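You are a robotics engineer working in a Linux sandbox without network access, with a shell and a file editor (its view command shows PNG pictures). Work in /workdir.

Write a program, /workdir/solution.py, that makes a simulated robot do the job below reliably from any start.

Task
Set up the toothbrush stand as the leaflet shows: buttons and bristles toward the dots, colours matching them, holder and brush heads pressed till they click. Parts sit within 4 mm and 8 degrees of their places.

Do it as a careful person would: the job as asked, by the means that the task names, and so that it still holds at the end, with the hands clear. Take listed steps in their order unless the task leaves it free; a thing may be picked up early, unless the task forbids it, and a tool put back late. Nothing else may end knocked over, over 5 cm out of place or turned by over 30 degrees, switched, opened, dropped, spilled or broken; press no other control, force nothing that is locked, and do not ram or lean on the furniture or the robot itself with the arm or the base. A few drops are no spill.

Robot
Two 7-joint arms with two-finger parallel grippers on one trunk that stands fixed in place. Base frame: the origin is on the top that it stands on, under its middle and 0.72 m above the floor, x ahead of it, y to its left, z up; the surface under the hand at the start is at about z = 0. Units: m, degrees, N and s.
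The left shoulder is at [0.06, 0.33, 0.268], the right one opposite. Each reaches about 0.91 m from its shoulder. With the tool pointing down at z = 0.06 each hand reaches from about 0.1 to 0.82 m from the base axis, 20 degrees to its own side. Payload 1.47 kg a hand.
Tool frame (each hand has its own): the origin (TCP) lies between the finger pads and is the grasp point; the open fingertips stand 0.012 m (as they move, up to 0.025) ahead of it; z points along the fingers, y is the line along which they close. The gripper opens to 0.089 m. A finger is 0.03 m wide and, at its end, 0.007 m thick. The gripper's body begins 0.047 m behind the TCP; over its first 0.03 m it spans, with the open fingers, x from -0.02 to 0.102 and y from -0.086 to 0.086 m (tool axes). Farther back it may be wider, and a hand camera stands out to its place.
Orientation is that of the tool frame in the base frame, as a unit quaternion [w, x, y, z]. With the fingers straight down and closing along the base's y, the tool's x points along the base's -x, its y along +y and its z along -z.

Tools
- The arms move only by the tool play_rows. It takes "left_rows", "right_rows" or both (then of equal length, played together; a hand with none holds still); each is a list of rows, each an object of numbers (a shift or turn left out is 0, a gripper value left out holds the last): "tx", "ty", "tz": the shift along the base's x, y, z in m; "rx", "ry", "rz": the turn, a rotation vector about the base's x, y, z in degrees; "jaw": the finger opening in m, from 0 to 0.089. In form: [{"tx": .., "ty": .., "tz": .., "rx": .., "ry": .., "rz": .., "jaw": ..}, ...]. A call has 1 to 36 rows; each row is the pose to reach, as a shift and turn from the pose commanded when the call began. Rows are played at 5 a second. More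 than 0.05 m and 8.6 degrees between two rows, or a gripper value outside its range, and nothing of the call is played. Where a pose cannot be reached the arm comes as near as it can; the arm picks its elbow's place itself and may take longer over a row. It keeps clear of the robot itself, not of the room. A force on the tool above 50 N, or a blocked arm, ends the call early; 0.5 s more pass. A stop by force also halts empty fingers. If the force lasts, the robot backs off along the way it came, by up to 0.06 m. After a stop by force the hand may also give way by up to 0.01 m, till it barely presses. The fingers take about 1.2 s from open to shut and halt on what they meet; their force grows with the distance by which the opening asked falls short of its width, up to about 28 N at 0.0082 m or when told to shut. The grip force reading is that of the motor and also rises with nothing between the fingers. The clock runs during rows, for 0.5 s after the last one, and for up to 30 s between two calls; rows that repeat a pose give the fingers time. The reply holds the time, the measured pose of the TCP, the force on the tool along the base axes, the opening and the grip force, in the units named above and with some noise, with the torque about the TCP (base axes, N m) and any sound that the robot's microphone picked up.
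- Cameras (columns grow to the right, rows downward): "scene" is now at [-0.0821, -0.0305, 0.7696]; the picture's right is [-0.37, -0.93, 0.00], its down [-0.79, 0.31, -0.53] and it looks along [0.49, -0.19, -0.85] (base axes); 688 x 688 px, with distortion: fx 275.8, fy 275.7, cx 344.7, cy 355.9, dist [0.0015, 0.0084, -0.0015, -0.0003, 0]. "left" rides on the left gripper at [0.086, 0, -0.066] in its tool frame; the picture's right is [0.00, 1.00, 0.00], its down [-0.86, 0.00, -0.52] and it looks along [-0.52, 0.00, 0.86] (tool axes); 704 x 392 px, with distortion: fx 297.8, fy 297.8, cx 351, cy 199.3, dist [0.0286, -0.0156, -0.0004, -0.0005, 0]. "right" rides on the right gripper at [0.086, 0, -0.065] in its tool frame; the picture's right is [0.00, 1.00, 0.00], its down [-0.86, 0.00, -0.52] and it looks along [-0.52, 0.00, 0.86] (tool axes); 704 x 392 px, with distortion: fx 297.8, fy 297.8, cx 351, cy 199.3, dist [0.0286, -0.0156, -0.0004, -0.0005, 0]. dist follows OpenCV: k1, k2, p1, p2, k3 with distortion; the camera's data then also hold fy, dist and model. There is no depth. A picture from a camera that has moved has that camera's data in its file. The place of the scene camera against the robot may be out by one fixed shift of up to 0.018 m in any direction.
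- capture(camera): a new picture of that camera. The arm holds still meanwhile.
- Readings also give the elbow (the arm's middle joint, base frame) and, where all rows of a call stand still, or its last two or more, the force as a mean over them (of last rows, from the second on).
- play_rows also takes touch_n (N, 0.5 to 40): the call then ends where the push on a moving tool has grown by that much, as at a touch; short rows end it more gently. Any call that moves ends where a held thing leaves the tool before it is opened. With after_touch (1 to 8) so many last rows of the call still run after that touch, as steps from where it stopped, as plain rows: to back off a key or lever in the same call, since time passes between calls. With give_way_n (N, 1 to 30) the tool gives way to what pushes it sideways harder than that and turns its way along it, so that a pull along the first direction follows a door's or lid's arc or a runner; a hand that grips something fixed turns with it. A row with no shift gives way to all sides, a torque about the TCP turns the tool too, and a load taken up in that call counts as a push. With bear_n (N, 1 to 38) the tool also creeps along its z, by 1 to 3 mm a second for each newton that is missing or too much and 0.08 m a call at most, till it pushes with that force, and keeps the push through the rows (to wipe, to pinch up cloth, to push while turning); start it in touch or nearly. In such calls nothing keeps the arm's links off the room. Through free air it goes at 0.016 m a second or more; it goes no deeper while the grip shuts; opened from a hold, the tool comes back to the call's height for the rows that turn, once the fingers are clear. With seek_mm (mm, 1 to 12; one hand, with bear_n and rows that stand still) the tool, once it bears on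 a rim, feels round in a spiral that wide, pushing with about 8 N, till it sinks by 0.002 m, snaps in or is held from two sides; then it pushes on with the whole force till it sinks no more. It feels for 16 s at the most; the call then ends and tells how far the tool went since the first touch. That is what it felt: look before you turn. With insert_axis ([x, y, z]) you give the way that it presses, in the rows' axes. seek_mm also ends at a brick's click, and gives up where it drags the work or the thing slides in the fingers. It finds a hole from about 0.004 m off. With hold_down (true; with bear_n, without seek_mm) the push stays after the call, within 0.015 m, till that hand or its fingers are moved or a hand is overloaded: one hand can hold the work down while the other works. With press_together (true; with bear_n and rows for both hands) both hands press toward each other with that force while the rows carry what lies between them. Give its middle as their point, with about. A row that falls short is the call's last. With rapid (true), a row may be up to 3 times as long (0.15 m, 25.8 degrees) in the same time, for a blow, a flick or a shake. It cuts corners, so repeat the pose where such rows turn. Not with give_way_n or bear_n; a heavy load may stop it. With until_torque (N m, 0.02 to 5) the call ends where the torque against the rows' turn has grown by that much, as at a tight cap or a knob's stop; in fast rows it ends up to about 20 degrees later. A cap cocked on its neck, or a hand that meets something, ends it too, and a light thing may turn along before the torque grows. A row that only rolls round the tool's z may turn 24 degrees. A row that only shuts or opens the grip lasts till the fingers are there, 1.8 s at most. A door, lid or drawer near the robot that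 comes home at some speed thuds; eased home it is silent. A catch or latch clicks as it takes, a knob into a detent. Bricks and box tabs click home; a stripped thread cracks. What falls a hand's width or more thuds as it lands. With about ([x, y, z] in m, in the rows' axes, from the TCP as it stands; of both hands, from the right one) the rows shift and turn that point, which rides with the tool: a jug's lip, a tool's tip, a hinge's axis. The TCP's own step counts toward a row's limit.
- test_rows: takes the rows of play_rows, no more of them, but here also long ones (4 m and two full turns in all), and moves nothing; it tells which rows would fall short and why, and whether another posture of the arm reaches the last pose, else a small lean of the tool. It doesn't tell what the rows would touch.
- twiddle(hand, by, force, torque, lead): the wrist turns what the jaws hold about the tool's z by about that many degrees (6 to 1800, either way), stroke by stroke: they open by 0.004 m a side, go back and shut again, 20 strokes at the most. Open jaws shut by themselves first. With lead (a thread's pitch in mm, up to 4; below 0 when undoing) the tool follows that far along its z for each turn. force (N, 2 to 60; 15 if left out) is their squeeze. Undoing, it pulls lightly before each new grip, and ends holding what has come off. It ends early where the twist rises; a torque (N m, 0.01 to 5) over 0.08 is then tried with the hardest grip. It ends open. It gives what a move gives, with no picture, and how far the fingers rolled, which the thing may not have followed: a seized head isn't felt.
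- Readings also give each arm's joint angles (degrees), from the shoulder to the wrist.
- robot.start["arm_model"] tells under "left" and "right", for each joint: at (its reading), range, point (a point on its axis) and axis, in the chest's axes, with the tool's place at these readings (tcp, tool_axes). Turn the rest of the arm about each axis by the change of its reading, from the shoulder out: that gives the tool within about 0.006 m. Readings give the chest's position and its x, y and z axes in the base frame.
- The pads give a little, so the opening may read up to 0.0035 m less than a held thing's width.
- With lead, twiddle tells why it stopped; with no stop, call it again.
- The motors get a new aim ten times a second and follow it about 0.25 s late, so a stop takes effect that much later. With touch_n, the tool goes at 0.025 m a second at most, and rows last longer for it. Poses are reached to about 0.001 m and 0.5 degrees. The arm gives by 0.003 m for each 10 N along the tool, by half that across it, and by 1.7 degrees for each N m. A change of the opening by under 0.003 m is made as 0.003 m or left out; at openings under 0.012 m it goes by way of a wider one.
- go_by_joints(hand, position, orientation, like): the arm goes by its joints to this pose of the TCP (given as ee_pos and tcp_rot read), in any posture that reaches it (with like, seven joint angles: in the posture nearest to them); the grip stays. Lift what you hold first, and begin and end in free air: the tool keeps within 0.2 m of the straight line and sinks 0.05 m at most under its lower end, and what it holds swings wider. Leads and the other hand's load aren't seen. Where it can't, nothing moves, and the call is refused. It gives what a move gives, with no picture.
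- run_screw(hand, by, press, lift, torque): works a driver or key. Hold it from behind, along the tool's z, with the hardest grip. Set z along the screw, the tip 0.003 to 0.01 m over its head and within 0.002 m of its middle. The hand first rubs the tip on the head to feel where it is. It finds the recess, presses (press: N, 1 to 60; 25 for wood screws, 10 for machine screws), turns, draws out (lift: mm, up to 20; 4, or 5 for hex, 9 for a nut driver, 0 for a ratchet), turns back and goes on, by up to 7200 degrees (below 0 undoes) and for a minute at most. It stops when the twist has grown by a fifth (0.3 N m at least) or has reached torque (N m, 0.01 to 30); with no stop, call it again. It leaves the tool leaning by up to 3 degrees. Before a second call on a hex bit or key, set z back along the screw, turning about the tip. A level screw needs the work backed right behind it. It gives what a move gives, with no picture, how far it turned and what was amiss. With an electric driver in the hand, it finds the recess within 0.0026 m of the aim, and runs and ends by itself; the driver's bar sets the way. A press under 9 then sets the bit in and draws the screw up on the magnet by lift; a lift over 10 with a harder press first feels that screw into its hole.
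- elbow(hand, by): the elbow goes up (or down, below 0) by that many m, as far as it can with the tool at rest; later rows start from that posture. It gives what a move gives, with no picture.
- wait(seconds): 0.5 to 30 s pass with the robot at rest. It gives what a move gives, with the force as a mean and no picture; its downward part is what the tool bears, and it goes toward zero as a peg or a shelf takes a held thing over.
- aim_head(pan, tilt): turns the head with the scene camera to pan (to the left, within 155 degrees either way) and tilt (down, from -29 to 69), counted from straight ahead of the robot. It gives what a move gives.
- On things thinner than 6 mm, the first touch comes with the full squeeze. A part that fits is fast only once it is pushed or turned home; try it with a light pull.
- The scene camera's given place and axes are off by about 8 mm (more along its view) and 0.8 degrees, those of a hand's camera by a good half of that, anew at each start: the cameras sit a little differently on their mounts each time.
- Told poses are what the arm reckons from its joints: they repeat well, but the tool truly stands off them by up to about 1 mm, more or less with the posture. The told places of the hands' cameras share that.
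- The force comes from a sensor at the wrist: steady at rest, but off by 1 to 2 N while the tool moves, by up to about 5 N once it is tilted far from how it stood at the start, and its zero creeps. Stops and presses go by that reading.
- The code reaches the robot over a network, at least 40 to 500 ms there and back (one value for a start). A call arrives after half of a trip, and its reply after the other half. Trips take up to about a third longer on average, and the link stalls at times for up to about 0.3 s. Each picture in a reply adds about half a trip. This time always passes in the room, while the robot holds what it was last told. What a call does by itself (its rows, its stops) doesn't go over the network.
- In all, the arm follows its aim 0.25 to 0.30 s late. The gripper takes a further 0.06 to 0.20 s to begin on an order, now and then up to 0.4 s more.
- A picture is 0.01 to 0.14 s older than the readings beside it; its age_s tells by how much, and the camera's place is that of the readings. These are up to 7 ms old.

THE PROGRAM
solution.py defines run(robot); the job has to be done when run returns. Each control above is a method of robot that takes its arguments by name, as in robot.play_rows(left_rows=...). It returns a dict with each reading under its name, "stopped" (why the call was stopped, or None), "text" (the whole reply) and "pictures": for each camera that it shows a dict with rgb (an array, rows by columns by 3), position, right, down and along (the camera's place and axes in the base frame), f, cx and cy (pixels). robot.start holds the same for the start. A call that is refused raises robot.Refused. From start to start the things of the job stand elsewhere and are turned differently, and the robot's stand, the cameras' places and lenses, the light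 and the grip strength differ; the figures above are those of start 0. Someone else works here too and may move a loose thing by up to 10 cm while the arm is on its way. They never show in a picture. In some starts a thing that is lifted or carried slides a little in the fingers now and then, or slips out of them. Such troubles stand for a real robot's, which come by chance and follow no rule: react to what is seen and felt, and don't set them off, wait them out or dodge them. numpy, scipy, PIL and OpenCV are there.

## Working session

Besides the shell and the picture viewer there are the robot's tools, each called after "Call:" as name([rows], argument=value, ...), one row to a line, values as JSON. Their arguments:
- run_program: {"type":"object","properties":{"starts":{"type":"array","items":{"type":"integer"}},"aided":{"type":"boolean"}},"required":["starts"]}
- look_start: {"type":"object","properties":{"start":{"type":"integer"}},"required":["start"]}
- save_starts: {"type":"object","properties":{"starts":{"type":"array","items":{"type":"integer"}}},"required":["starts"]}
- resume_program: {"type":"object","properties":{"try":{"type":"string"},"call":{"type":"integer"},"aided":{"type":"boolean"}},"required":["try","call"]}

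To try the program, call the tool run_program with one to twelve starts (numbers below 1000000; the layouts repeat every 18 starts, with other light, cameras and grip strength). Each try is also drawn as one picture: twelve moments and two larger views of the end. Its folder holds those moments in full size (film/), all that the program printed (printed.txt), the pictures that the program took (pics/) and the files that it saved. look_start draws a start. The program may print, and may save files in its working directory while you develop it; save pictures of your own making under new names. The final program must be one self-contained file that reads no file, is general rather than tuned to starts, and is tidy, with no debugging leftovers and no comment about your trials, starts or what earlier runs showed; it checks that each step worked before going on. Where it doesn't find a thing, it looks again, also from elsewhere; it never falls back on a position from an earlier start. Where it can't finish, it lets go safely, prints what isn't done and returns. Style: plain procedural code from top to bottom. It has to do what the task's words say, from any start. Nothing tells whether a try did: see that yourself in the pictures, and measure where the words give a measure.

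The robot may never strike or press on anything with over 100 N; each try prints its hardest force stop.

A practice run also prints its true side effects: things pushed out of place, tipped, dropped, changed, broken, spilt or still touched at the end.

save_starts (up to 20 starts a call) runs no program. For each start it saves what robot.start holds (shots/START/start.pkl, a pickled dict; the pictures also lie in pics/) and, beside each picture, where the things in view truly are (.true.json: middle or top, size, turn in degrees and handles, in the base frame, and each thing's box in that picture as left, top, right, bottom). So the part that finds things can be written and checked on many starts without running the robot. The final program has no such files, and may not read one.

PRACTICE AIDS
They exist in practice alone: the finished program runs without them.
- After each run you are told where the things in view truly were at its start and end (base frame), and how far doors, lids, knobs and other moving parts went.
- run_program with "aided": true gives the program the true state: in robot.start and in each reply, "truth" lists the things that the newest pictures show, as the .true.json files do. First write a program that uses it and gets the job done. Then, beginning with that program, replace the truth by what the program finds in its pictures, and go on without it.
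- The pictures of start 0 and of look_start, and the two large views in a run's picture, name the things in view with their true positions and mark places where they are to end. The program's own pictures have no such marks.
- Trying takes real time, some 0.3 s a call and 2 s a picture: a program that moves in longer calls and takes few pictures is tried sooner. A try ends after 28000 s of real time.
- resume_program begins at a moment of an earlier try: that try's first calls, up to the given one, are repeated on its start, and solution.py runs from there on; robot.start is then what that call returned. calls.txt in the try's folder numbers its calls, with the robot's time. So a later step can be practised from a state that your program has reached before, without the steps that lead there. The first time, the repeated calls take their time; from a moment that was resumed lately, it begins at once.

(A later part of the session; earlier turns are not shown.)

```bash
cd /workdir && cat src/e_find.py
```

```text
# ---------------------------------------------------------------- finding the things

FOUND = 0.45            # the share of its outline that a thing has to show
SURE = 0.58             # the share at which there is no need to look any further for it
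WANTED = {"rack": 1, "holder": 1, "tumbler": 1, "tube": 1, "timer": 1, "handle": 4, "head": 4,
          **{colour + kind: 1 for colour in DOTS for kind in (" cover", " ring")}}
TABLE_DEPTH = 0.83
TABLE_GRID = level_grid((0.3, 0), 0.9, 0.015, 0)
MAIN_STATIONS = [(0.40, 25, -25, 0.34, -15), (0.50, 0, -25, 0.34, -15), (0.40, -35, -25, 0.34, -15),
                 (0.38, -65, -60, 0.34, -15), (0.38, -60, -150, 0.34, -15), (0.45, -25, -180, 0.34, -15),
                 (0.55, 5, -180, 0.34, -10), (0.45, 30, -200, 0.34, -10)]
OTHER_STATIONS = [(0.42, -65, -100, 0.36, -10), (0.45, -70, -30, 0.36, -10), (0.36, -60, -25, 0.36, 0)]
SPARE_STATIONS = [(0.35, 75, -30, 0.34, -10), (0.62, 45, -30, 0.32, -10), (0.64, 20, -90, 0.36, -10),
                  (0.62, -15, -90, 0.40, -15), (0.55, -40, -270, 0.38, -15), (0.33, 20, -180, 0.30, -10),
                  (0.22, -80, -60, 0.34, -10)]


def view_pose(point, yaw, tilt, gap):
    """The tool's pose from which its camera has a point in clear view below the fingers."""
    axes = tool(yaw, tilt)
    return point - axes @ (gap * turn("y", -10) @ CAMERA[1][:, 2] + CAMERA[0]), axes


def views_from(hand, poses, most=99):
    """Pictures from those of the poses that the hand can get to."""
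    views = []
    for pose in poses:
        try:
            if len(views) < most:
                use(hand)
                travel(hand, pose, WIDE)
                views.append(look(hand))
        except Trouble:
            continue
    return views


def views_round(point, most=3):
    """Pictures of a place from several sides, taken with the hand that is better placed for it."""
    views = []
    for hand in sorted(HANDS, key=lambda hand: abs(distance(point, SHOULDER[hand]) - 0.45) - 0.25 * (hand == state.main)):
        bearing = heading(point - SHOULDER[hand])
        poses = [view_pose(point, bearing + SIDE[hand] * twist, -15, 0.35) for twist in (290, 200, 110, 30, 155, 245)]
        if len(views) < 2:
            views += views_from(hand, [drawn_in(hand, pose) for pose in poses], most - len(views))
    return views


def table_views(hand, stations, higher=0):
    return views_from(hand, [shifted(station(hand, *key), UP * higher) for key in stations])


def table_middle():
    return np.array([0.3, 0.2 * SIDE[state.main], 0])


def find_base(views):
    """Finds the base, as it shows to cameras whose true seats are not known yet."""
    trials = []
    for pose, _ in likely_spots(views, new_thing("base", STANDING), STANDING, table_middle(), 0.75, 3):
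        for yaw in (0, 180):
            base = new_thing("base", (pose[0], turn("z", yaw) @ pose[1]))
            for view in best_views(views, base, 2):
                trials.append((fit([view], base, (20, 20, 10, 1, 1, 10), (16, 10, 6, 3, 2)), base.pose))
    support, pose = max(trials, key=lambda trial: trial[0], default=(0, None))
    if support > 0.7:
        state.things.append(new_thing("base", levelled(pose)))
        calibrate(views, named("base"), (14, 10, 6, 3, 2))


def find_leaflet(views):
    """The leaflet stands on a patch of its size where no view shows the table, with table beside it."""
    patch = Record(shape=[solid("no table", (0, 210, 96, 0), (2, 210, 96, 0))])
    flanks = np.array([[mm(-240, -50, 0), mm(240, -50, 0)]])
    trials = []
    for pose, _ in likely_spots(views, patch, STANDING, table_middle(), 0.75, 5):
        for yaw in (0, 180):
            leaflet = new_thing("leaflet", (pose[0], turn("z", yaw) @ pose[1]))
            support = fit(best_views(views, leaflet, 8), leaflet, (20, 20, 0, 0, 0, 10), (16, 10, 6, 3))
            if support > 0.35 and colour_map(views, "table", put(leaflet.pose, flanks)).max() > 0.15:
                trials.append((support, leaflet))
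    if trials:
        state.things.append(max(trials, key=lambda trial: trial[0])[1])


def find_wall(views):
    """The wall runs behind the leaflet, a table's depth from the front edge: gives its normal and its offset."""
    table = (colour_map(views, "table", TABLE_GRID) > 0.5).astype(np.uint8)
    spots = TABLE_GRID[cv2.morphologyEx(table, cv2.MORPH_OPEN, np.ones((5, 5), np.uint8)) > 0]
    position, axes = named("leaflet")[0].pose
    normals = [axes @ turn("z", yaw)[:, 1] for yaw in range(-25, 26)]
    normal = max(normals, key=lambda normal: np.sum(spots @ normal < (spots @ normal).min() + 0.04))
    offset = (spots @ normal).min() + TABLE_DEPTH
    return normal, float(np.clip(offset, position @ normal + 0.1, position @ normal + 0.4))


def missing():
    return [name for name, count in WANTED.items() if len(named(name)) < count]


def places_for(name, centre, radius, fallen):
    """The ways in which a thing may rest, each with the middle and the radius of where it may."""
    floors = [(0, centre, radius)]
    if name.split()[-1] in ("ring", "head") or fallen:
        floors += [(corners(thing)[:, 2].max(), thing.pose[0], 0.13) for thing in named("rack") + named("base") * fallen]
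    rests = [STANDING] + fallen_poses(name) * fallen
    return [(shifted(rest, UP * z), middle_at, within) for rest in rests for z, middle_at, within in floors]


def find_things(views, centre, radius, fallen, least):
    """Adds those of the missing things that the views show to the known ones, the surest first."""
    def sureness(thing):
        return -thing.support ** 2 * thing.match

    for name in missing():
        leaning = [(rest, centre, radius) for rest in leaning_poses(name)]
        for places in [places_for(name, centre, radius, fallen)] + [leaning] * fallen:
            if name not in missing():
                break
            painted, count = [without_known(view) for view in views], WANTED[name] - len(named(name)) + 3
            found = [thing for where in places for thing in search(views, painted, name, *where, count)]
            found += [propped(views, thing) for thing in sorted(found, key=sureness)[:5 * count * fallen] if thing.support < 0.8]
            for thing in sorted(found, key=sureness):
                if name in missing() and thing.support > least and thing.match > 0.15 and not overlaps(thing):
                    state.things.append(thing)


def square_heads():
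    """The heads stand in a row along one side of their rack, with the bristles toward its middle."""
    for rack in named("rack"):
        for head in named("head"):
            x, y, z = put(invert(rack.pose), head.pose[0])
            if abs(x) < 0.095 and abs(abs(y) - 0.03) < 0.004 and abs(z - 0.008) < 0.003 and head.pose[1][2, 2] > 0.99:
                head.pose = head.pose[0], rack.pose[1] @ turn("z", 0 if y > 0 else 180)


def face_handles(views):
    """Turns round each loose handle whose dark button panel shows on its back rather than on its front."""
    for handle in loose("handle"):
        votes = 0
        for view, side in [(view, side) for view in views for side in (1, -1)]:
            eye = camera_pose(view)[0]
            points = put(handle.pose, np.array([mm(x, 12.1 * side, z) for z in (58, 64, 80, 92) for x in (-3, 3)]))
            facing = side * handle.pose[1][:, 1] @ (eye - points[2]) / distance(eye, points[2])
            if facing > 0.15 and in_sight(view, handle, points).all():
                light = sample(view.rgb, project(view, points)[None])[0].sum(1) + 1.0
                votes += side * facing * np.clip(np.log(light[:6].mean() / light[6:].mean() / 0.68), -0.3, 0.3)
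        if votes < 0:
            handle.pose = chain(handle.pose, (np.zeros(3), turn("z", 180)))


def plain_views(views, thing, share):
    """The best of the views that have this share of a thing in plain sight."""
    points = put(thing.pose, corners(thing))
    return [view for view in best_views(views, thing, 6) if in_sight(view, thing, points).mean() > share][:3]


def review(views):
    """Forgets the loose things that the views don't show where they were."""
    for thing in [thing for name in WANTED for thing in loose(name)]:
        near = plain_views(views, thing, 0.7)
        if len(near) > 1 and not refit(near, thing, (2, 2, 0, 0, 0, 1), 0.3):
            state.things.remove(thing)


def follow_base(views):
    """Brings the base's pose up to date, with all that is on it, also where it has been moved."""
    base = named("base")[0]
    near = best_views(views, base, 3)
    if not near or refit(near, base, (2, 2, 0, 0, 0, 1), FOUND):
        return
    views, before, trials = views + views_round(base.pose[0]), base.pose, []
    for spot, _ in list(likely_spots(views, base, STANDING, before[0], 0.25, 4)):
        for yaw in (0, 180):
            place(base, (spot[0], turn("z", yaw) @ spot[1]))
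            trials.append((fit(best_views(views, base, 3), base, (20, 20, 0, 0, 0, 10), (16, 10, 6, 3, 2)), base.pose))
    support, pose = max(trials, key=lambda trial: trial[0])
    place(base, pose if support > FOUND else before)


def account_for_things(views, point):
    """Checks the things against views of a place, and looks over the table for as long as any is missing."""
    review(views)
    find_things(views, point, 0.3, True, SURE)
    for hand, stations in ((state.main, MAIN_STATIONS), (other_hand(state.main), OTHER_STATIONS), (state.main, SPARE_STATIONS)):
        if missing():
            views = views + table_views(hand, stations)
            review(views)
            find_things(views, table_middle(), 0.75, True, SURE if stations is MAIN_STATIONS else FOUND)
    square_heads()
    face_handles(views)
    state.bare |= colour_map(views, "table", TABLE_GRID) > 0.7


def look_again(point):
    views = views_round(point * [1, 1, 0])
    follow_base(views)
    account_for_things(views, point)


def survey():
    """Looks over the table with both hands and finds everything on it."""
    views = []
    for higher in (0, 0.08):
        if not named("leaflet"):
            views += table_views(state.main, MAIN_STATIONS, higher)
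        if not named("base"):
            find_base(views)
        if named("base") and not named("leaflet"):
            find_leaflet(views)
    if not named("leaflet"):
        raise Trouble("the base and its leaflet are not to be seen")
    state.wall = find_wall(views)
    views += table_views(other_hand(state.main), OTHER_STATIONS) + views_round(named("base")[0].pose[0], 4)
    calibrate(views, named("base"), (14, 10, 6, 3, 2))
    find_things(views, table_middle(), 0.75, False, FOUND)
    calibrate(views, [thing for thing in state.things if thing.kind in ("base", "rack", "holder", "handle")], (3, 2))
    account_for_things(views, table_middle())
```

```bash
cd /workdir && cat src/f_plan.py
```

```text
# ---------------------------------------------------------------- choosing a grasp

ANY_YAW = range(0, 360, 15)
TILTS = [*range(-168, 181, 12), -150, -30, 30, 150]

# For each kind of part: the hand's yaws round it, its width there and the height of the fingertips on it (mm).
GRASPS = {
    "holder": [((0, 180), 46, 24)],
    "tube": [((0, 180), 11, 86)],
    "timer": [(ANY_YAW, 22.6, 52)],
    "tumbler": [(ANY_YAW, 57, 54)],
    "handle": [((0, 180), 23.7, 82), ((90, 270), 28.7, 82)],
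    "ring": [(ANY_YAW, 18.2, 1.2)],
    "head": [((0, 90, 180, 270), 10.8, 22)],
    "cover": [((0, 180), 20.1, 8), ((90, 270), 16.4, 8)],
}
# Rough grasps, from any side, will do for moving a part but not for fitting it. For standing parts:
# the height of the fingertips, how far off the pads' middle it is taken (mm), and the most that the hand may lean.
STANDING_GRASPS = {"cover": [(13, 0, 48), (13, 9, 36), (13, -9, 36)], "ring": [(1.2, 9, 0), (1.2, -9, 0)],
                   "tube": [(52, 0, 48)], "handle": [(82, 0, 48)], "head": [(22, 0, 48)]}
# For fallen parts: the places along them at which they may be taken across; short ones may be taken end to end.
FALLEN_GRASPS = {"cover": [9], "tube": [52, 30, 8], "timer": [33, 8], "tumbler": [34, 14], "handle": [82, 50, 20],
                 "head": [22, 6]}
SHORT = ("holder", "timer", "tumbler", "ring", "cover")
# The turns that leave a part looking the same.
LIKE_TURNS = {"tube": [0, 180], "cover": [0, 180], "timer": ANY_YAW, "tumbler": ANY_YAW, "ring": ANY_YAW}
MOST_LEAN = 66
PLAY = 0.014            # by how much the fingers open wider than a part
SQUEEZE = 0.009         # by how much they are told to shut narrower
LIFT = 0.03             # how far a part is lifted off the table, or off its seat, before it is carried
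HOVER = 0.016           # how far above its seat a part is looked at


def upright(pose):
    return pose[1][2, 2] > 0.97


def lean(axes):
    """How far the fingers lean from straight down; infinite unless they close about level."""
    return np.degrees(np.arccos(np.clip(-axes[2, 2], -1, 1))) if abs(axes[2, 1]) < 0.2 else np.inf


def new_grasp(axes, height, width, aside=0, doubt=0, sink=8):
    return Record(axes=axes, height=height / 1000, width=width / 1000, aside=aside / 1000, doubt=doubt, sink=sink / 1000)


def rough_grasps(part):
    points, length = SURFACES[part.name] * 1000, corners(part)[:, 2].max() * 1000
    across = STANDING_GRASPS.get(part.kind, [])
    if not upright(part.pose):
        across = [(height, 0, 180) for height in FALLEN_GRASPS.get(part.kind, [])]
    for yaw in ANY_YAW:
        for height, aside, most in across:
            width = 2 * abs(points[abs(points[:, 2] - height - 4) < 20] @ tool(yaw)[:, 1]).max()
            doubt = 1 + abs(aside) / 9 + abs(np.sin(np.radians(2 * yaw)))
            yield from (new_grasp(tool(yaw, tilt), height, width, aside, doubt) for tilt in TILTS if abs(tilt) <= most)
        for roll in (90, -90) if part.kind in SHORT else ():
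            yield new_grasp(turn("z", yaw) @ turn("x", roll), length / 2 - 4, length, 0, 2, 0)


def grasps_on(part, rough=False):
    """The grasps that come at a part from above, the straightest first."""
    found = [new_grasp(tool(yaw, tilt), height, width)
             for yaws, width, height in GRASPS[part.kind] for yaw in yaws for tilt in TILTS]
    found = [grasp for grasp in found + list(rough_grasps(part)) * rough if lean(part.pose[1] @ grasp.axes) < MOST_LEAN]
    for grasp in found:
        grasp.cost = grasp.doubt + lean(part.pose[1] @ grasp.axes) / 10
    return sorted(found, key=lambda grasp: grasp.cost)


def grasp_pose(part, grasp, later_up):
    """The tool's pose in the frame of a part that it holds; later_up is the part's way up when it is set down."""
    up, fingers = part.pose[1][2], finger_boxes(grasp.width)
    aside = grasp.aside or np.clip(-0.046 * (up @ grasp.axes[:, 0]), -0.011, 0.011)
    pad = np.array([aside, 0, fingertip(grasp.width) - 0.004])
    pose = UP * (grasp.height + 0.004) - grasp.axes @ pad - up * grasp.sink * (abs(up[2]) < 0.5), grasp.axes
    for way, most in ((up, 0.03), (later_up, 0.013 * (part.kind != "ring"))):
        tips = min((put(pose, box_corners(*box)) @ way).min() for box in fingers)
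        pose = shifted(pose, way * np.clip((corners(part) @ way).min() + 0.001 - tips, 0, most))
    return pose


def fits_round(part, pose, width):
    return clearance(SURFACES[part.name], pose, hand_bulk(width + 0.004)) > 0


def standoff(part, pose):
    """How far above a grasp the fingers are clear of the part."""
    return max(put(part.pose, corners(part))[:, 2].max() + 0.012 - lowest(pose, finger_boxes(0.03)), 0.03)


def strain(hand, pose):
    """How awkward a pose is for the arm; infinite where it is out of the question."""
    wrist, twist = wrist_offset(hand, pose), to_polar(hand, pose)[2]
    outward, across, up = turn("z", -heading(pose[0] - SHOULDER[hand])) @ wrist
    stretch, fold = np.linalg.norm(wrist), np.linalg.norm([max(outward - 0.05, 0), across / 2, up])
    if stretch > REACH or fold < 0.13 or outward < 0.08 or not 18 < twist < 342:
        return np.inf
    room, by_post = arm_room(hand, pose), outside_by(SHAPES["post"][-1], arm_line(hand, pose)).min() < 0.05
    return ((abs(twist - 180) / 160) ** 4 + 70 * max(0.185 - fold, 0) + 25 * max(stretch - 0.67, 0) + 7 * by_post
            + (60 * max(0.03 - room, 0) if room > 0.002 else np.inf))


def crowding(points, pose, width):
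    """How tight it is for the hand to come down to a pose; infinite where there is no room."""
    points, bulk = points[np.linalg.norm(points[:, :2] - pose[0][:2], axis=1) < 0.35], hand_bulk(width + PLAY)
    if lowest(pose, BODY_BOXES) < 0.006:
        return np.inf
    room, tips = 0.05, lowest(pose, bulk[0][1])
    for lift in np.arange(0, 0.26, 0.025):
        points = points[points[:, 2] > tips + lift - (0.012 if lift else 0.0005)]
        room = min(room, clearance(points, shifted(pose, UP * lift), bulk))
        if room < 0.0025:
            return np.inf
    return 3 * max(1 - room / 0.012, 0) ** 2


def alike(a, b):
    return distance(a[0], b[0]) < 0.03 and distance(a[1][:, 2], b[1][:, 2]) < 0.15 and angle_between(a[1], b[1]) < 35


def pose_cost(hand, points, pose, width):
    """How bad it is for a hand to work in a pose."""
    slant = lean(pose[1])
    cost = strain(hand, pose) + strain(hand, shifted(pose, UP * 0.04)) / 10 + slant / 20 if slant < MOST_LEAN else np.inf
    if cost == np.inf:
        return cost
    return cost + crowding(points, pose, width) + 2 * sum(alike(pose, other) for other in state.failed)


def easy_to_take(part, points, rough):
    costs = (pose_cost(hand, points, chain(part.pose, grasp_pose(part, grasp, UP)), grasp.width) + 2 * (hand != state.main)
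             for hand in hands_in_order() for grasp in grasps_on(part, rough))
    return any(cost < 3.5 for cost in costs)


def options(hand, part, goals, rough=False):
    """The ways in which a hand could take a part and set it at one of the goals (pose, cost), the best first."""
    points, found, costs = obstacles(part), [], {}

    def cost_at(pose, width):
        key = tuple(np.r_[pose[0], pose[1].ravel()].round(4))
        if key not in costs:
            costs[key] = pose_cost(hand, points, pose, width)
        return costs[key]

    least = min(cost for _, cost in goals)
    for grasp in grasps_on(part, rough):
        if len({id(plan.grasp) for plan in found if plan.cost < least + grasp.cost}) > 7:
            break
        pose = grasp_pose(part, grasp, goals[0][0][1][2])
        pick = chain(part.pose, pose)
        if not fits_round(part, pose, grasp.width):
            continue
        first = grasp.doubt + cost_at(pick, grasp.width)
        for goal, extra in goals if first < np.inf else []:
            put_at = chain(goal, pose)
            cost = first + extra + cost_at(put_at, grasp.width)
            if cost < np.inf:
                cost += abs(to_polar(hand, put_at)[2] - to_polar(hand, pick)[2]) / 360
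                found.append(Record(cost=cost, hand=hand, part=part, width=grasp.width, rough=bool(grasp.doubt > 0),
                                    grasp=pose, goal=goal, pick=pick, place=put_at))
    return sorted(found, key=lambda plan: plan.cost)


def first_that_works(plans, lift):
    """The first of the plans that the robot says it can follow; lift is the height of the approach to the goal."""
    failed = []
    for plan in sorted(plans, key=lambda plan: plan.cost):
        if len(failed) >= 14:
            break
        if any(alike(pose, other) for pose in (plan.pick, plan.place) for other in failed):
            continue
        hand, jaw, above = plan.hand, plan.width + PLAY, shifted(plan.pick, UP * standoff(plan.part, plan.pick))
        use(hand)
        there = free_way(hand, above, jaw, line(above, plan.pick, 0.008))
        if not there:
            failed.append(plan.pick)
            continue
        bulk = hand_bulk(plan.width) + load_bulk(plan.part, invert(plan.grasp))
        onward = routes(hand, shifted(plan.pick, UP * LIFT), shifted(plan.place, UP * lift), bulk, plan.part)
        if any(reachable(hand, there.outline + way.outline + [plan.place], jaw) for way in islice(onward, 2)):
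            return plan
        failed.append(plan.place)
    return None


def seat_pose(seat):
    host = seat.host.part.pose if seat.host.part else seat_pose(seat.host)
    return chain(host, (seat.mouth - UP * seat.depth, LEVEL))


def seat_goals(seat):
    turns = LIKE_TURNS.get(seat.name.split()[-1], [0])
    return [(chain(seat_pose(seat), (np.zeros(3), turn("z", yaw))), 0) for yaw in turns]


def direct_plan(seat, dearest):
    """The best way to take a standing part straight to its seat."""
    for hand in hands_in_order():
        plans = [plan for part in loose(seat.name) if upright(part.pose)
                 for plan in options(hand, part, seat_goals(seat)) if plan.cost < dearest]
        plan = first_that_works(plans, seat.depth + LIFT + 0.006)
        if plan:
            return plan
    return None


def free_spots(part, hands, count):
    """Places on the bare table with room round them that these hands reach well, each with its cost."""
    size = np.linalg.norm(corners(part), axis=1).max() if part.kind == "holder" else 0.03
    spots = TABLE_GRID[cv2.erode(state.bare.astype(np.uint8), np.ones((7, 7), np.uint8)) > 0].astype(float)
    points, way = obstacles(part), np.linalg.norm(spots - part.pose[0] * [1, 1, 0], axis=1)
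    room, headroom = (cKDTree(points[points[:, 2] > z, :2]).query(spots[:, :2])[0] for z in (-1, 0.22))
    costs = 40 * np.maximum(0.09 + size - room, 0) + 15 * np.maximum(0.25 - headroom, 0) + 2 * way + 3 * (way < 0.05)
    costs += 30 * np.maximum(0.15 - spots[:, 0], 0)
    for hand in hands:
        costs += 20 * np.maximum(abs(np.linalg.norm((spots - SHOULDER[hand])[:, :2], axis=1) - 0.43) - 0.1, 0)
    costs[room < size + 0.015] = np.inf
    for _ in range(count):
        if np.isfinite(costs).any():
            spot, cost = spots[costs.argmin()], costs.min()
            costs[np.linalg.norm(spots - spot, axis=1) < 0.09] = np.inf
            yield spot, cost


def standing_goals(part, hand, seat):
    """Goals on the table for a part; best is one at which it faces the arm as it will in its seat."""
    ghost = seat and new_thing(part.name, seat_pose(seat))
    fitter = next((other for other in hands_in_order() if seat and options(other, ghost, seat_goals(seat))), hand)
    period = 360 / len(LIKE_TURNS.get(part.kind, [0]))
    goals = []
    for spot, cost in free_spots(part, {hand, fitter}, 4):
        best = heading(spot - SHOULDER[fitter])
        best += heading(ghost.pose[1][:, 0]) - heading(ghost.pose[0] - SHOULDER[fitter]) if seat else 0
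        for yaw in range(0, 360, 30):
            goals.append(((spot, turn("z", best + yaw)), cost + abs((yaw + period / 2) % period - period / 2) / 45))
    return goals


def lying_goals(part, hand, rest):
    """Goals on the table at which a part lies so that the main hand can stand it up; best with its top toward the arm."""
    ghost, points, goals = new_thing(part.name, rest), obstacles(part), []
    grasps = [(grasp_pose(ghost, grasp, UP), grasp.width) for grasp in grasps_on(ghost, True) if lean(grasp.axes) < MOST_LEAN]
    grasps = [(pose, width) for pose, width in grasps if fits_round(ghost, pose, width) and lowest(pose, BODY_BOXES) > 0.006]
    for spot, cost in free_spots(part, {hand, state.main}, 5):
        for yaw in range(-180, 180, 30):
            goal = chain((spot, turn("z", heading(SHOULDER[state.main] - spot) + yaw)), rest)
            later = min((pose_cost(state.main, points, chain(goal, pose), width) for pose, width in grasps), default=np.inf)
            goals.append((goal, cost + min(later, 12) + abs(yaw) / 45))
    return goals


def parking(part, rest, hand, seat=None):
    return standing_goals(part, hand, seat) if upright(rest) else lying_goals(part, hand, rest)


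def stable_poses(part):
    """The ways to set a part down: standing, or else lying, with the side up that is up now."""
    x, y, z = part.pose[1][2]
    if abs(z) > 0.9:
        return [STANDING] + [rest for rest in fallen_poses(part.name) if abs(rest[1][2, 2]) < 0.5]
    return [STANDING, resting(part.name, *on_side(heading((-x, y))))]


def relay_plan(parts, seat=None):
    """A way to set one of these parts on a free spot: standing, or else lying, as a step toward that."""
    for hand in hands_in_order():
        for lying in (False, True):
            plans = []
            for part in [part for part in parts if not (lying and upright(part.pose))]:
                for rest in stable_poses(part)[1:] if lying else [STANDING]:
                    goals = parking(part, rest, hand, seat)
                    plans += options(hand, part, goals, True) if goals else []
            plan = first_that_works(plans, 2 * LIFT)
            if plan:
                return plan
    return None


def neighbours(parts):
    """The loose parts near these, the nearest first."""
    def gap(thing):
        return min(distance(middle(thing)[:2], middle(part)[:2]) for part in parts)

    others = [thing for thing in state.things if thing.kind in GRASPS and thing.host is None and thing not in parts]
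    return [thing for thing in sorted(others, key=gap) if gap(thing) < 0.13]


def blockers(parts):
    """If none of these parts is easy to take: the neighbours without which one would be."""
    def easy_without(*things):
        return any(easy_to_take(part, obstacles(part, *things), not upright(part.pose)) for part in parts)

    return [] if easy_without() else [thing for thing in neighbours(parts) if easy_without(thing)]


def clearing_plan(things):
    return next((plan for plan in (relay_plan([thing]) for thing in things) if plan), None)


def hemmed_in(steps):
    """The loose parts that will be hard to get at when their turn has come and the stand has grown."""
    things = [thing for thing in state.things if thing.kind not in GRASPS]
    found = []
    for step in steps:
        things += [new_thing(seat.name, seat_pose(seat)) for seat in step]
        points = np.vstack([put(thing.pose, SURFACES[thing.name]) for thing in things])
        parts = [part for name in dict.fromkeys(seat.name for seat in step) for part in loose(name)]
        found += [part for part in parts if not easy_to_take(part, points, False)]
    return found
```

```bash
cd /workdir && cat src/g_job.py; cat dev/wrap.py; cat dev/drop.py; cat dev/build.sh
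```

```text
# ---------------------------------------------------------------- taking and setting down

ROUND_ABOUT = [mm(0, 0, 0), mm(4, 0, 0), mm(-4, 0, 0), mm(0, 4, 0), mm(0, -4, 0)]
SEARCH_STEPS = [(0, 0), (0, 0), (1.3, 0), (-1.3, 0), (0, 1.3), (0, -1.3), (2.5, 0), (-2.5, 0)]


def gripping(hand):
    return state.held is not None and opening(hand) > state.squeeze + 0.002


def take(plan):
    """Picks a part up as planned, after a close look at it."""
    hand, part = plan.hand, plan.part
    state.failed += [plan.pick, plan.place]
    travel(hand, shifted(plan.pick, UP * standoff(part, plan.pick)), plan.width + PLAY)
    view, yaw_slack = look(hand), 0 if upright(part.pose) and LIKE_TURNS.get(part.kind) is ANY_YAW else 10
    if not (refit([view], part, (4, 4, 0.2, 0, 0, yaw_slack), FOUND, ROUND_ABOUT)
            or abs(part.pose[1][2, 2]) < 0.999 and refit([view], part, (4, 4, 1.5, 4, 4, 10), FOUND, ROUND_ABOUT)):
        state.things.remove(part)
        raise Trouble("the %s is not where it was" % part.name)
    pick = chain(part.pose, plan.grasp)
    move(hand, shifted(pick, UP * standoff(part, pick)))
    if not move(hand, pick, 0.005, touch_n=5) and distance(reading(hand)[0], pick[0]) > 0.002:
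        raise Trouble("the fingers did not get down to the %s" % part.name)
    narrowest = min([width / 1000 for _, width, _ in GRASPS[part.kind]] + [plan.width - 0.003] * plan.rough)
    state.squeeze = max(narrowest - SQUEEZE, 0)
    set_jaw(hand, state.squeeze)
    if not (narrowest if plan.rough else plan.width) - 0.005 < opening(hand) < plan.width + 0.003:
        raise Trouble("the fingers missed the %s" % part.name)
    grip = chain(invert(reading(hand)), part.pose)
    state.held, state.grip = part, (grip[0] * [1, 0, 1], grip[1])
    rise(hand, LIFT, 0.006)
    see_grip(look(hand))


def see_grip(view):
    """Measures how the held part sits between the fingers. It slides most readily along them."""
    part, axes = state.held, view.tool[1]
    if not gripping(view.hand):
        raise Trouble("the %s slipped out of the fingers" % part.name)
    part.pose = before = chain(view.tool, state.grip)
    best = max(fit([view], part, (0.3, 0.3, 0.3, 0.1, 0.15, 0.1), (3, 2, 2), axes), 0.33), part.pose
    for doubt, slack, across in ((0.08, (0.5, 0.4, 4, 0.1, 0.3, 0.1), [0]), (0.25, (3, 0.4, 4, 0.3, 5, 0.3), [-9, -3, 3, 9])):
        for slide in [mm(x, 0, z) for x in across for z in range(-18, 25, 6) if best[0] < 0.95 - doubt]:
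            part.pose = shifted(before, axes @ slide)
            best = max(best, (fit([view], part, slack, (8, 4, 2, 2), axes) - doubt, part.pose), key=lambda trial: trial[0])
    part.pose = best[1]
    state.grip = chain(invert(view.tool), part.pose)


def release(hand):
    part = state.held
    set_jaw(hand, opening(hand) + PLAY)
    state.held = None
    rise(hand, standoff(part, reading(hand)))


def line_up(hand, goal):
    """Comes down to a pose, and makes up for the arm's own error by its reading."""
    miss, aim = np.zeros(3), goal
    for _ in range(3):
        aim = shifted(aim, miss * 0.8)
        play(hand, line(state.aim[hand], shifted(aim, UP * 0.008), 0.004))
        arrived = move(hand, aim, 0.003, touch_n=4)
        miss = (goal[0] - reading(hand)[0]) * [1, 1, 0]
        if not arrived or np.linalg.norm(miss) < 0.00045:
            return


def lower(hand, home, force):
    """Lowers the hand till it is held up with this force; gives how far above home it ends."""
    for _ in range(2):
        before = reading(hand)[0][2]
        goal = np.r_[state.aim[hand][0][:2], home[0][2] - 0.003 - 0.0004 * force], state.aim[hand][1]
        move(hand, goal, 0.0015, touch_n=force)
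        if reading(hand)[0][2] < home[0][2] + 0.001 or reading(hand)[0][2] > before - 0.001:
            break
    return reading(hand)[0][2] - home[0][2]


def set_down(hand, goal):
    """Stands or lays the held part on the table."""
    travel(hand, shifted(chain(goal, invert(state.grip)), UP * LIFT))
    see_grip(look(hand))
    home = chain(goal, invert(state.grip))
    move(hand, shifted(home, UP * 0.015), 0.005, touch_n=4)
    lower(hand, shifted(home, -UP * 0.02), 3)
    state.held.pose = goal
    release(hand)


def put_aside(hand):
    """Sets the held part on any free spot that suits the way it is held."""
    part, points = state.held, obstacles(state.held)
    part.pose = chain(reading(hand), state.grip)
    for rest in stable_poses(part):
        goals = [(cost + pose_cost(hand, points, chain(goal, invert(state.grip)), opening(hand)), goal)
                 for goal, cost in parking(part, rest, hand)]
        for cost, goal in sorted(goals, key=lambda entry: entry[0])[:12]:
            place_at = chain(goal, invert(state.grip))
            if cost < np.inf and free_way(hand, shifted(place_at, UP * LIFT), None, [place_at]):
                return set_down(hand, goal)
    raise Trouble("there is no room for the %s" % part.name)


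def see_seat(view, seat):
    """Brings the poses of the base and of the handle under a seat up to date."""
    base = named("base")[0]
    place(base, levelled(base.pose))
    if not refit([view], base, (1.5, 1.5, 0.5, 0.1, 0.1, 0.3), 0.3, ROUND_ABOUT[:1]):
        raise Trouble("the base is not where it was")
    for handle in named("handle"):
        if seat.host.part in [handle] + riders(handle):
            refit([view], handle, (0.5, 0.5, 0.1, 0.15, 0.15, 0), 0.2)


def insert(plan, seat):
    """Sets the held part into its seat, presses it home if it is to click, and lets go."""
    hand, part = plan.hand, plan.part
    yaw = heading((seat_pose(seat)[1].T @ plan.goal[1])[:, 0])
    if LIKE_TURNS.get(part.kind) is ANY_YAW:
        yaw = heading((seat_pose(seat)[1].T @ plan.place[1] @ state.grip[1])[:, 0])

    def seated():
        return chain(seat_pose(seat), (np.zeros(3), turn("z", yaw)))

    def home(lift=0.0):
        return shifted(chain(seated(), invert(state.grip)), UP * lift)

    travel(hand, home(seat.depth + LIFT + 0.006))
    for across in SEARCH_STEPS:
        move(hand, home(seat.depth + HOVER), 0.005, touch_n=4)
        view = look(hand)
        see_grip(view)
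        see_seat(view, seat)
        if seat.latch and distance(home()[0], chain(seated(), plan.grasp)[0]) > 0.008:
            raise Trouble("the %s has slid too far in the fingers to be pressed" % part.name)
        line_up(hand, shifted(home(seat.depth + 0.002), home()[1] @ mm(*across, 0) * [1, 1, 0]))
        left = lower(hand, home(), 5)
        if seat.latch + 0.004 < left < seat.depth - 0.004:
            left = lower(hand, home(), 9)
        if left < seat.latch + 0.004:
            break
    else:
        raise Trouble("the %s doesn't go into its seat" % part.name)
    state.heard = ""
    for force in (22, 30, 38) if seat.latch else ():
        if "snap" not in state.heard:
            lower(hand, home(), force)
    if seat.latch and "snap" not in state.heard:
        raise Trouble("the %s doesn't click" % part.name)
    part.pose = seated()
    release(hand)
    if not refit([look(hand)], part, (0.5, 0.5, 1, 0.3, 0.3, 0), 0.25) and not seat.latch:
        state.things.remove(part)
        raise Trouble("the %s did not stay in its seat" % part.name)
    seat.part, seat.seen, part.host = part, True, seat.host.part
    del state.failed[-2:]


def let_go():
    """Frees the working hand; gives the place where something may have been left."""
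    hand = state.hand
    if gripping(hand):
        rise(hand, 0.04)
        try:
            put_aside(hand)
            return reading(hand)[0]
        except Trouble as trouble:
            print(trouble)
    if gripping(hand):
        lower(hand, (reading(hand)[0] * [1, 1, 0], LEVEL), 3)
    if state.held:
        state.things.remove(state.held)
    state.held = None
    set_jaw(hand, opening(hand) + PLAY)
    rise(hand, 0.06)
    return reading(hand)[0]


# ---------------------------------------------------------------- the job

def relay(plan):
    take(plan)
    set_down(plan.hand, plan.goal)
    del state.failed[-2:]
    look_again(plan.goal[0])


def make_room(steps):
    """Moves the parts that the growing stand would shut in to free spots while that can be done."""
    for part in hemmed_in(steps):
        try:
            plan = part in state.things and relay_plan([part])
            if plan:
                relay(plan)
        except Trouble as trouble:
            print(trouble)
            look_again(let_go())


def fill(seat):
    """Gets a part into a seat, by way of a free spot where it has fallen over or is hard to take."""
    moves = 0
    for _ in range(9):
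        try:
            if not loose(seat.name):
                look_again(table_middle())
            parts = loose(seat.name)
            if not parts:
                return
            plan = direct_plan(seat, 7 if moves == 0 else np.inf)
            if plan:
                take(plan)
                return insert(plan, seat)
            moves += 1
            plan = clearing_plan(blockers(parts)) or relay_plan(parts, seat) or moves > 1 and clearing_plan(neighbours(parts))
            if plan:
                relay(plan)
            elif moves > 1:
                return
        except Trouble as trouble:
            print(trouble)
            look_again(let_go())


def leaflet_steps():
    """The seats to be filled, step by step: each has its mouth on its host, its depth and its latch's travel (mm)."""
    def seat(name, host, mouth, depth, latch=0):
        return Record(name=name, host=host, mouth=mm(*mouth), depth=depth / 1000, latch=latch / 1000,
                      part=None, seen=False)

    base = Record(part=named("base")[0])
    holder = seat("holder", base, (50, 31, 26), 14, 7.5)
    handles = [seat("handle", base, (x, -28, 26), 18) for x in DOTS.values()]
    heads = [seat("head", handle, (0, 0, 140), 17, 7) for handle in handles]
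    return [[holder],
            [seat("timer", holder, (28, 0, 36), 28), seat("tube", holder, (-22, 0, 36), 22)],
            [seat("tumbler", base, (-78, 31, 26), 10)],
            handles,
            [seat(colour + " ring", handle, (0, 0, 140), 25) for colour, handle in zip(DOTS, handles)],
            heads,
            [seat(colour + " cover", head, (0, -3.5, 68), 24) for colour, head in zip(DOTS, heads)]]


def inspect(seats):
    """Looks round the stand. A part that doesn't show in its seat, and turns up elsewhere, has to be fitted again."""
    centre = named("base")[0].pose[0]
    views = views_round(centre + UP * 0.06)
    follow_base(views)
    for seat in [seat for seat in seats if seat.part]:
        near = plain_views(views, seat.part, 0.3)
        seat.seen = not near or any(refit([view], seat.part, (0.3, 0.3, 0.3, 0.1, 0.1, 0), 0.25) for view in near)
    doubtful = [seat for seat in seats if seat.part and not seat.seen]
    state.things = [thing for thing in state.things if all(thing is not seat.part for seat in doubtful)]
    account_for_things(views, centre)
    for seat in doubtful:
        if seat.name in missing():
            state.things.append(seat.part)
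        else:
            seat.part = None


def build(steps):
    """Works on the first unfinished step till there is none, or till one has failed three times."""
    tries = [0] * len(steps)
    while True:
        number = next((k for k, step in enumerate(steps) if any(seat.part is None for seat in step)), None)
        if number is None or tries[number] == 3:
            return
        tries[number] += 1
        make_room(steps)
        for seat in steps[number]:
            if seat.part is None:
                fill(seat)
        inspect(sum(steps, []))


def retire():
    """Leaves the hands empty and clear of the stand."""
    try:
        if state.held:
            let_go()
        park(state.hand)
    except Trouble as trouble:
        print(trouble)
        rise(state.hand, 0.08)


def begin(robot):
    state.robot, state.reply, state.heard = robot, robot.start, ""
    state.aim = {hand: reading(hand) for hand in HANDS}
    state.mount = {hand: CAMERA for hand in HANDS}
    state.tables = {hand: [] for hand in HANDS}
    state.white = {hand: np.full(3, 200, np.float32) for hand in HANDS}
    state.main = state.hand = "left" if robot.start["head pan, tilt"][0] > 0 else "right"
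    state.held = state.grip = state.wall = None
    state.failed = []
    state.bare = np.zeros(TABLE_GRID.shape[:2], bool)
    state.things = [new_thing("post", STANDING)]
    state.things += [new_thing("pedestal", (SHOULDER[hand] * [1, 1, 0], LEVEL)) for hand in HANDS]


def run(robot):
    begin(robot)
    steps = []
    try:
        survey()
        steps = leaflet_steps()
        build(steps)
    except (Trouble, robot.Refused) as trouble:
        print(trouble)
    retire()
    undone = [seat.name for step in steps for seat in step if not (seat.part and seat.seen)] if steps else ["everything"]
    print("Not done: " + ", ".join(undone) if undone else "The toothbrush stand is set up.")

# ======== development logging (never part of the final file) ========
import pickle as _pk, time as _tm, traceback as _tb, copy as _cp, os as _os
np.set_printoptions(precision=1,suppress=True,linewidth=200)
_LOG=open('log.txt','w'); _D=Record(calls=0,n=0,quiet=0,t=0)
def log(*a): print(f"[{_D.calls} {_D.t:.0f}s]",*a,file=_LOG,flush=True)
def _ps(p):
    z=p[1][:,2]; return f"{p[0]*1000} y{heading(p[1][:,0]):.1f} t{np.degrees(np.arccos(min(1,abs(z[2])))):.1f}"
def _delta(a,b,axes): return f"d{(b[0]-a[0])@axes*1000} r{Rotation.from_matrix(b[1]@a[1].T).as_rotvec(degrees=True)@axes}"
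class _Robot:
    def __init__(s,r): s._r=r; s.start=r.start; s.Refused=r.Refused
    def __getattr__(s,name):
        def call(**k):
            _D.calls+=1
            try: r=getattr(s._r,name)(**k)
            except s.Refused as e: log('REFUSED',name,e); raise
            _D.t=r.get('time_s',_D.t)
            if name=='test_rows':
                if 'fall short' in r['text']: log('  test',r['text'][r['text'].find('('):][:150])
            elif name=='capture': _D.truth=r.get('truth')
            else:
                h='left' if 'left_rows' in k or k.get('hand')=='left' else 'right'; rows=k.get(h+'_rows',[{}])
                extra={q:v for q,v in r.items() if not q.startswith(('hardest press','stops so far','left_','right_','chest','head pan','left joints','right joints','stopped in')) and q not in('stopped','text','time_s','pictures','truth')}
                log(f"  {h[0]} n{len(rows)}",'JOINTS' if name=='go_by_joints' else {q:v for q,v in k.items() if 'rows' not in q} or '',np.array(r[h+'_ee_pos'])*1000,'F',r[h+'_ft_force'],f"jaw {r[h+'_opening']*1000:.1f}/{r[h+'_finger_force']}",np.round(r[h+'_joint angles']).astype(int) if 'touch_n' not in k and (len(rows)>3 or name!='play_rows') else '',(r['stopped'] or '').replace('the commanded pose now lies on the row\'s line, as far along as the tool got','').replace('the force on the tool changed by as much as was asked','touch'),extra or '')
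            return r
        return call
def _snap():
    return dict(things=[dict(t.__dict__,shape=None,tried=[],host=state.things.index(t.host) if t.host in state.things else None) for t in state.things],mount=dict(state.mount),white=dict(state.white),main=state.main,bare=np.packbits(state.bare),wall=state.wall,grip=state.grip,held=None if state.held is None else state.things.index(state.held))
_look=look
def look(hand):
    v=_look(hand); v.id=_D.calls
    with open('views.pkl','ab') as f: _pk.dump((dict(v.__dict__,rgb=None,free=None),_snap(),_D.truth),f)
    log('  look',hand); return v
_fit=fit
def fit(views,thing,slack,reaches=(6,3,2),axes=None):
    a=thing.pose; s=_fit(views,thing,slack,reaches,axes)
    if views and not _D.quiet: log(f"    fit {thing.name} s{s:.2f}",_delta(a,thing.pose,views[0].tool[1]),'at',_ps(thing.pose))
    return s
def _wrap(name,before=None,after=None,quiet=0):
    if name not in globals(): return
    f=globals()[name]
    def g(*a,**k):
        if before: before(*a,**k)
        _D.quiet+=quiet; t=_tm.process_time()
        try: r=f(*a,**k)
        except Trouble as e:
            if not getattr(e,'said',0): e.said=1; log('TROUBLE in',name,':',e)
            raise
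        finally: _D.quiet-=quiet
        _D.cpu=_tm.process_time()-t
        if after: after(r,*a,**k)
        return r
    globals()[name]=g
_wrap("find_base",quiet=1); _wrap("find_leaflet",quiet=1)
_search=search
def search(*a):
    _D.quiet+=1; r=list(_search(*a)); _D.quiet-=1; return r
_wrap('propped',quiet=1)
_wrap('survey',after=lambda r:[log('  have',t.name,_ps(t.pose)) for t in state.things[3:]]+[log('mount',*[state.mount[h][0]*1000 for h in HANDS])])
def _pol(h,p):
    o=p[0]-SHOULDER[h]; a,_,u=turn('z',90-heading(p[1][:,1]))@p[1][:,2]
    return np.array([np.hypot(*o[:2])*100,heading(o),p[0][2]*100,to_polar(h,p)[2],heading((-u,a))]).round().astype(int)
_wrap('first_that_works',after=lambda r,plans,*a:log('PLAN',plans and plans[0].part.name,len(plans),r and f"{r.hand} w{r.width*1000:.0f} cost{r.cost:.1f} {'rough ' if r.rough else ''}pick{_pol(r.hand,r.pick)} place{_pol(r.hand,r.place)}"))
_wrap('hemmed_in',after=lambda r,s:r and log('HEMMED',[t.name for t in r],round(_D.cpu))); _wrap('travel'); _wrap('take',before=lambda p,*a:log('TAKE',p.part.name,_ps(p.part.pose))); _wrap('insert',before=lambda p,*a:log('INSERT',p.part.name),after=lambda r,p,*a:log('SET',p.part.name,_ps(chain(invert(named('base')[0].pose),p.part.pose))))
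_wrap('line_up',before=lambda h,g,*a:log('  goal',g[0]*1000),after=lambda r,h,g,*a:log('  lined',_delta(g,reading(h),g[1])))
_wrap('lower',after=lambda r,h,g,f:log(f'  LOWER {f}N left {r*1000:.1f} side',(reading(h)[0]-g[0])[:2]*1000,state.heard))
_wrap('see_grip',quiet=1,before=lambda v:setattr(_D,'g',state.grip),after=lambda r,v:log('  GRIP',state.held.name,_delta(_D.g,state.grip,LEVEL),f's{_fit([v],state.held,(0,)*6,(2,)):.2f}'))
_wrap('inspect',before=lambda s:log('INSPECT'),after=lambda r,s:log('INSPECTED unseen',[x.name for x in s if x.part and not x.seen],'missing',missing()))
_wrap('find_wall',after=lambda r,v:log('WALL',round(heading(r[0])),[round((r[1]-r[0]@SHOULDER[h])*1000) for h in HANDS]))
_wrap('let_go',before=lambda:log('RECOVER')); _wrap('set_down',before=lambda h,g:log('SETDOWN',state.held.name,_ps(g))); _wrap('relay_plan',before=lambda p,*a:log('RELAY?',p[0].name,*[_ps(x.pose) for x in p]),after=lambda r,*a:log('  cpu',round(_D.cpu))); _wrap('look_again',after=lambda r,p:log('LOOKED missing',missing()))
_wrap('review',quiet=1,after=lambda r,v:log('  review: missing',missing()))
_wrap('find_things',before=lambda *a:setattr(_D,'n',len(state.things)),after=lambda r,*a:(len(state.things)>_D.n or missing()) and log('  FOUND',*[f"{t.name} s{t.support:.2f} m{t.match:.2f} {_ps(t.pose)} up{t.pose[1][2,2]:.2f};" for t in state.things[_D.n:][:4]],'missing',missing(),f'cpu{_D.cpu:.0f}'))
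_run=run
def run(robot):
    try: _run(_Robot(robot))
    except Exception: log(_tb.format_exc()); print(_tb.format_exc()[-300:])
    log('END')

# ======== development: lets chosen parts fall on purpose, to practise the recovery ========
_DROPS=3; _CAP=3300
_begin=begin
def begin(robot):
    _begin(robot); _D.rng=np.random.default_rng(int(abs(sum(robot.start['pictures']['scene']['position']))*1e7)); _D.drop=False
    _D.which=set(_D.rng.choice(20,_DROPS,replace=False).tolist()); _D.seats=[]; log('WILLDROP',sorted(_D.which))
_insert=insert
def insert(plan,seat):
    _D.drop=False
    if id(seat) not in _D.seats: _D.drop=len(_D.seats) in _D.which; _D.seats.append(id(seat))
    return _insert(plan,seat)
_travel=travel
def travel(hand,goal,jaw=None):
    if _D.t>_CAP: raise RuntimeError('time cap')
    if _D.drop and state.held:
        _D.drop=False; way=free_way(hand,goal,jaw)
        if way:
            keys=[state.aim[hand]]+way.up[1:]+way.arc; poses=[p for a,b in zip(keys,keys[1:]) for p in line(a,b,0.04)]
            k=int(len(poses)*_D.rng.random()**1.5*0.9)
            if k: play(hand,poses[:k])
            log('FORCED DROP',state.held.name,k,len(poses),_ps(chain(reading(hand),state.grip)))
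            set_jaw(hand,opening(hand)+0.01); set_jaw(hand,state.squeeze)
            raise Trouble('forced drop')
    return _travel(hand,goal,jaw)
#!/bin/bash
# build.sh dev  -> solution.py with logging ; build.sh final -> clean solution.py
cd /workdir; cat src/*.py > solution.py
[ "$1" = dev ] && cat dev/wrap.py >> solution.py
[ -n "$2" ] && cat $2 >> solution.py
python -c "import ast;ast.parse(open('solution.py').read())" && wc -l solution.py
```

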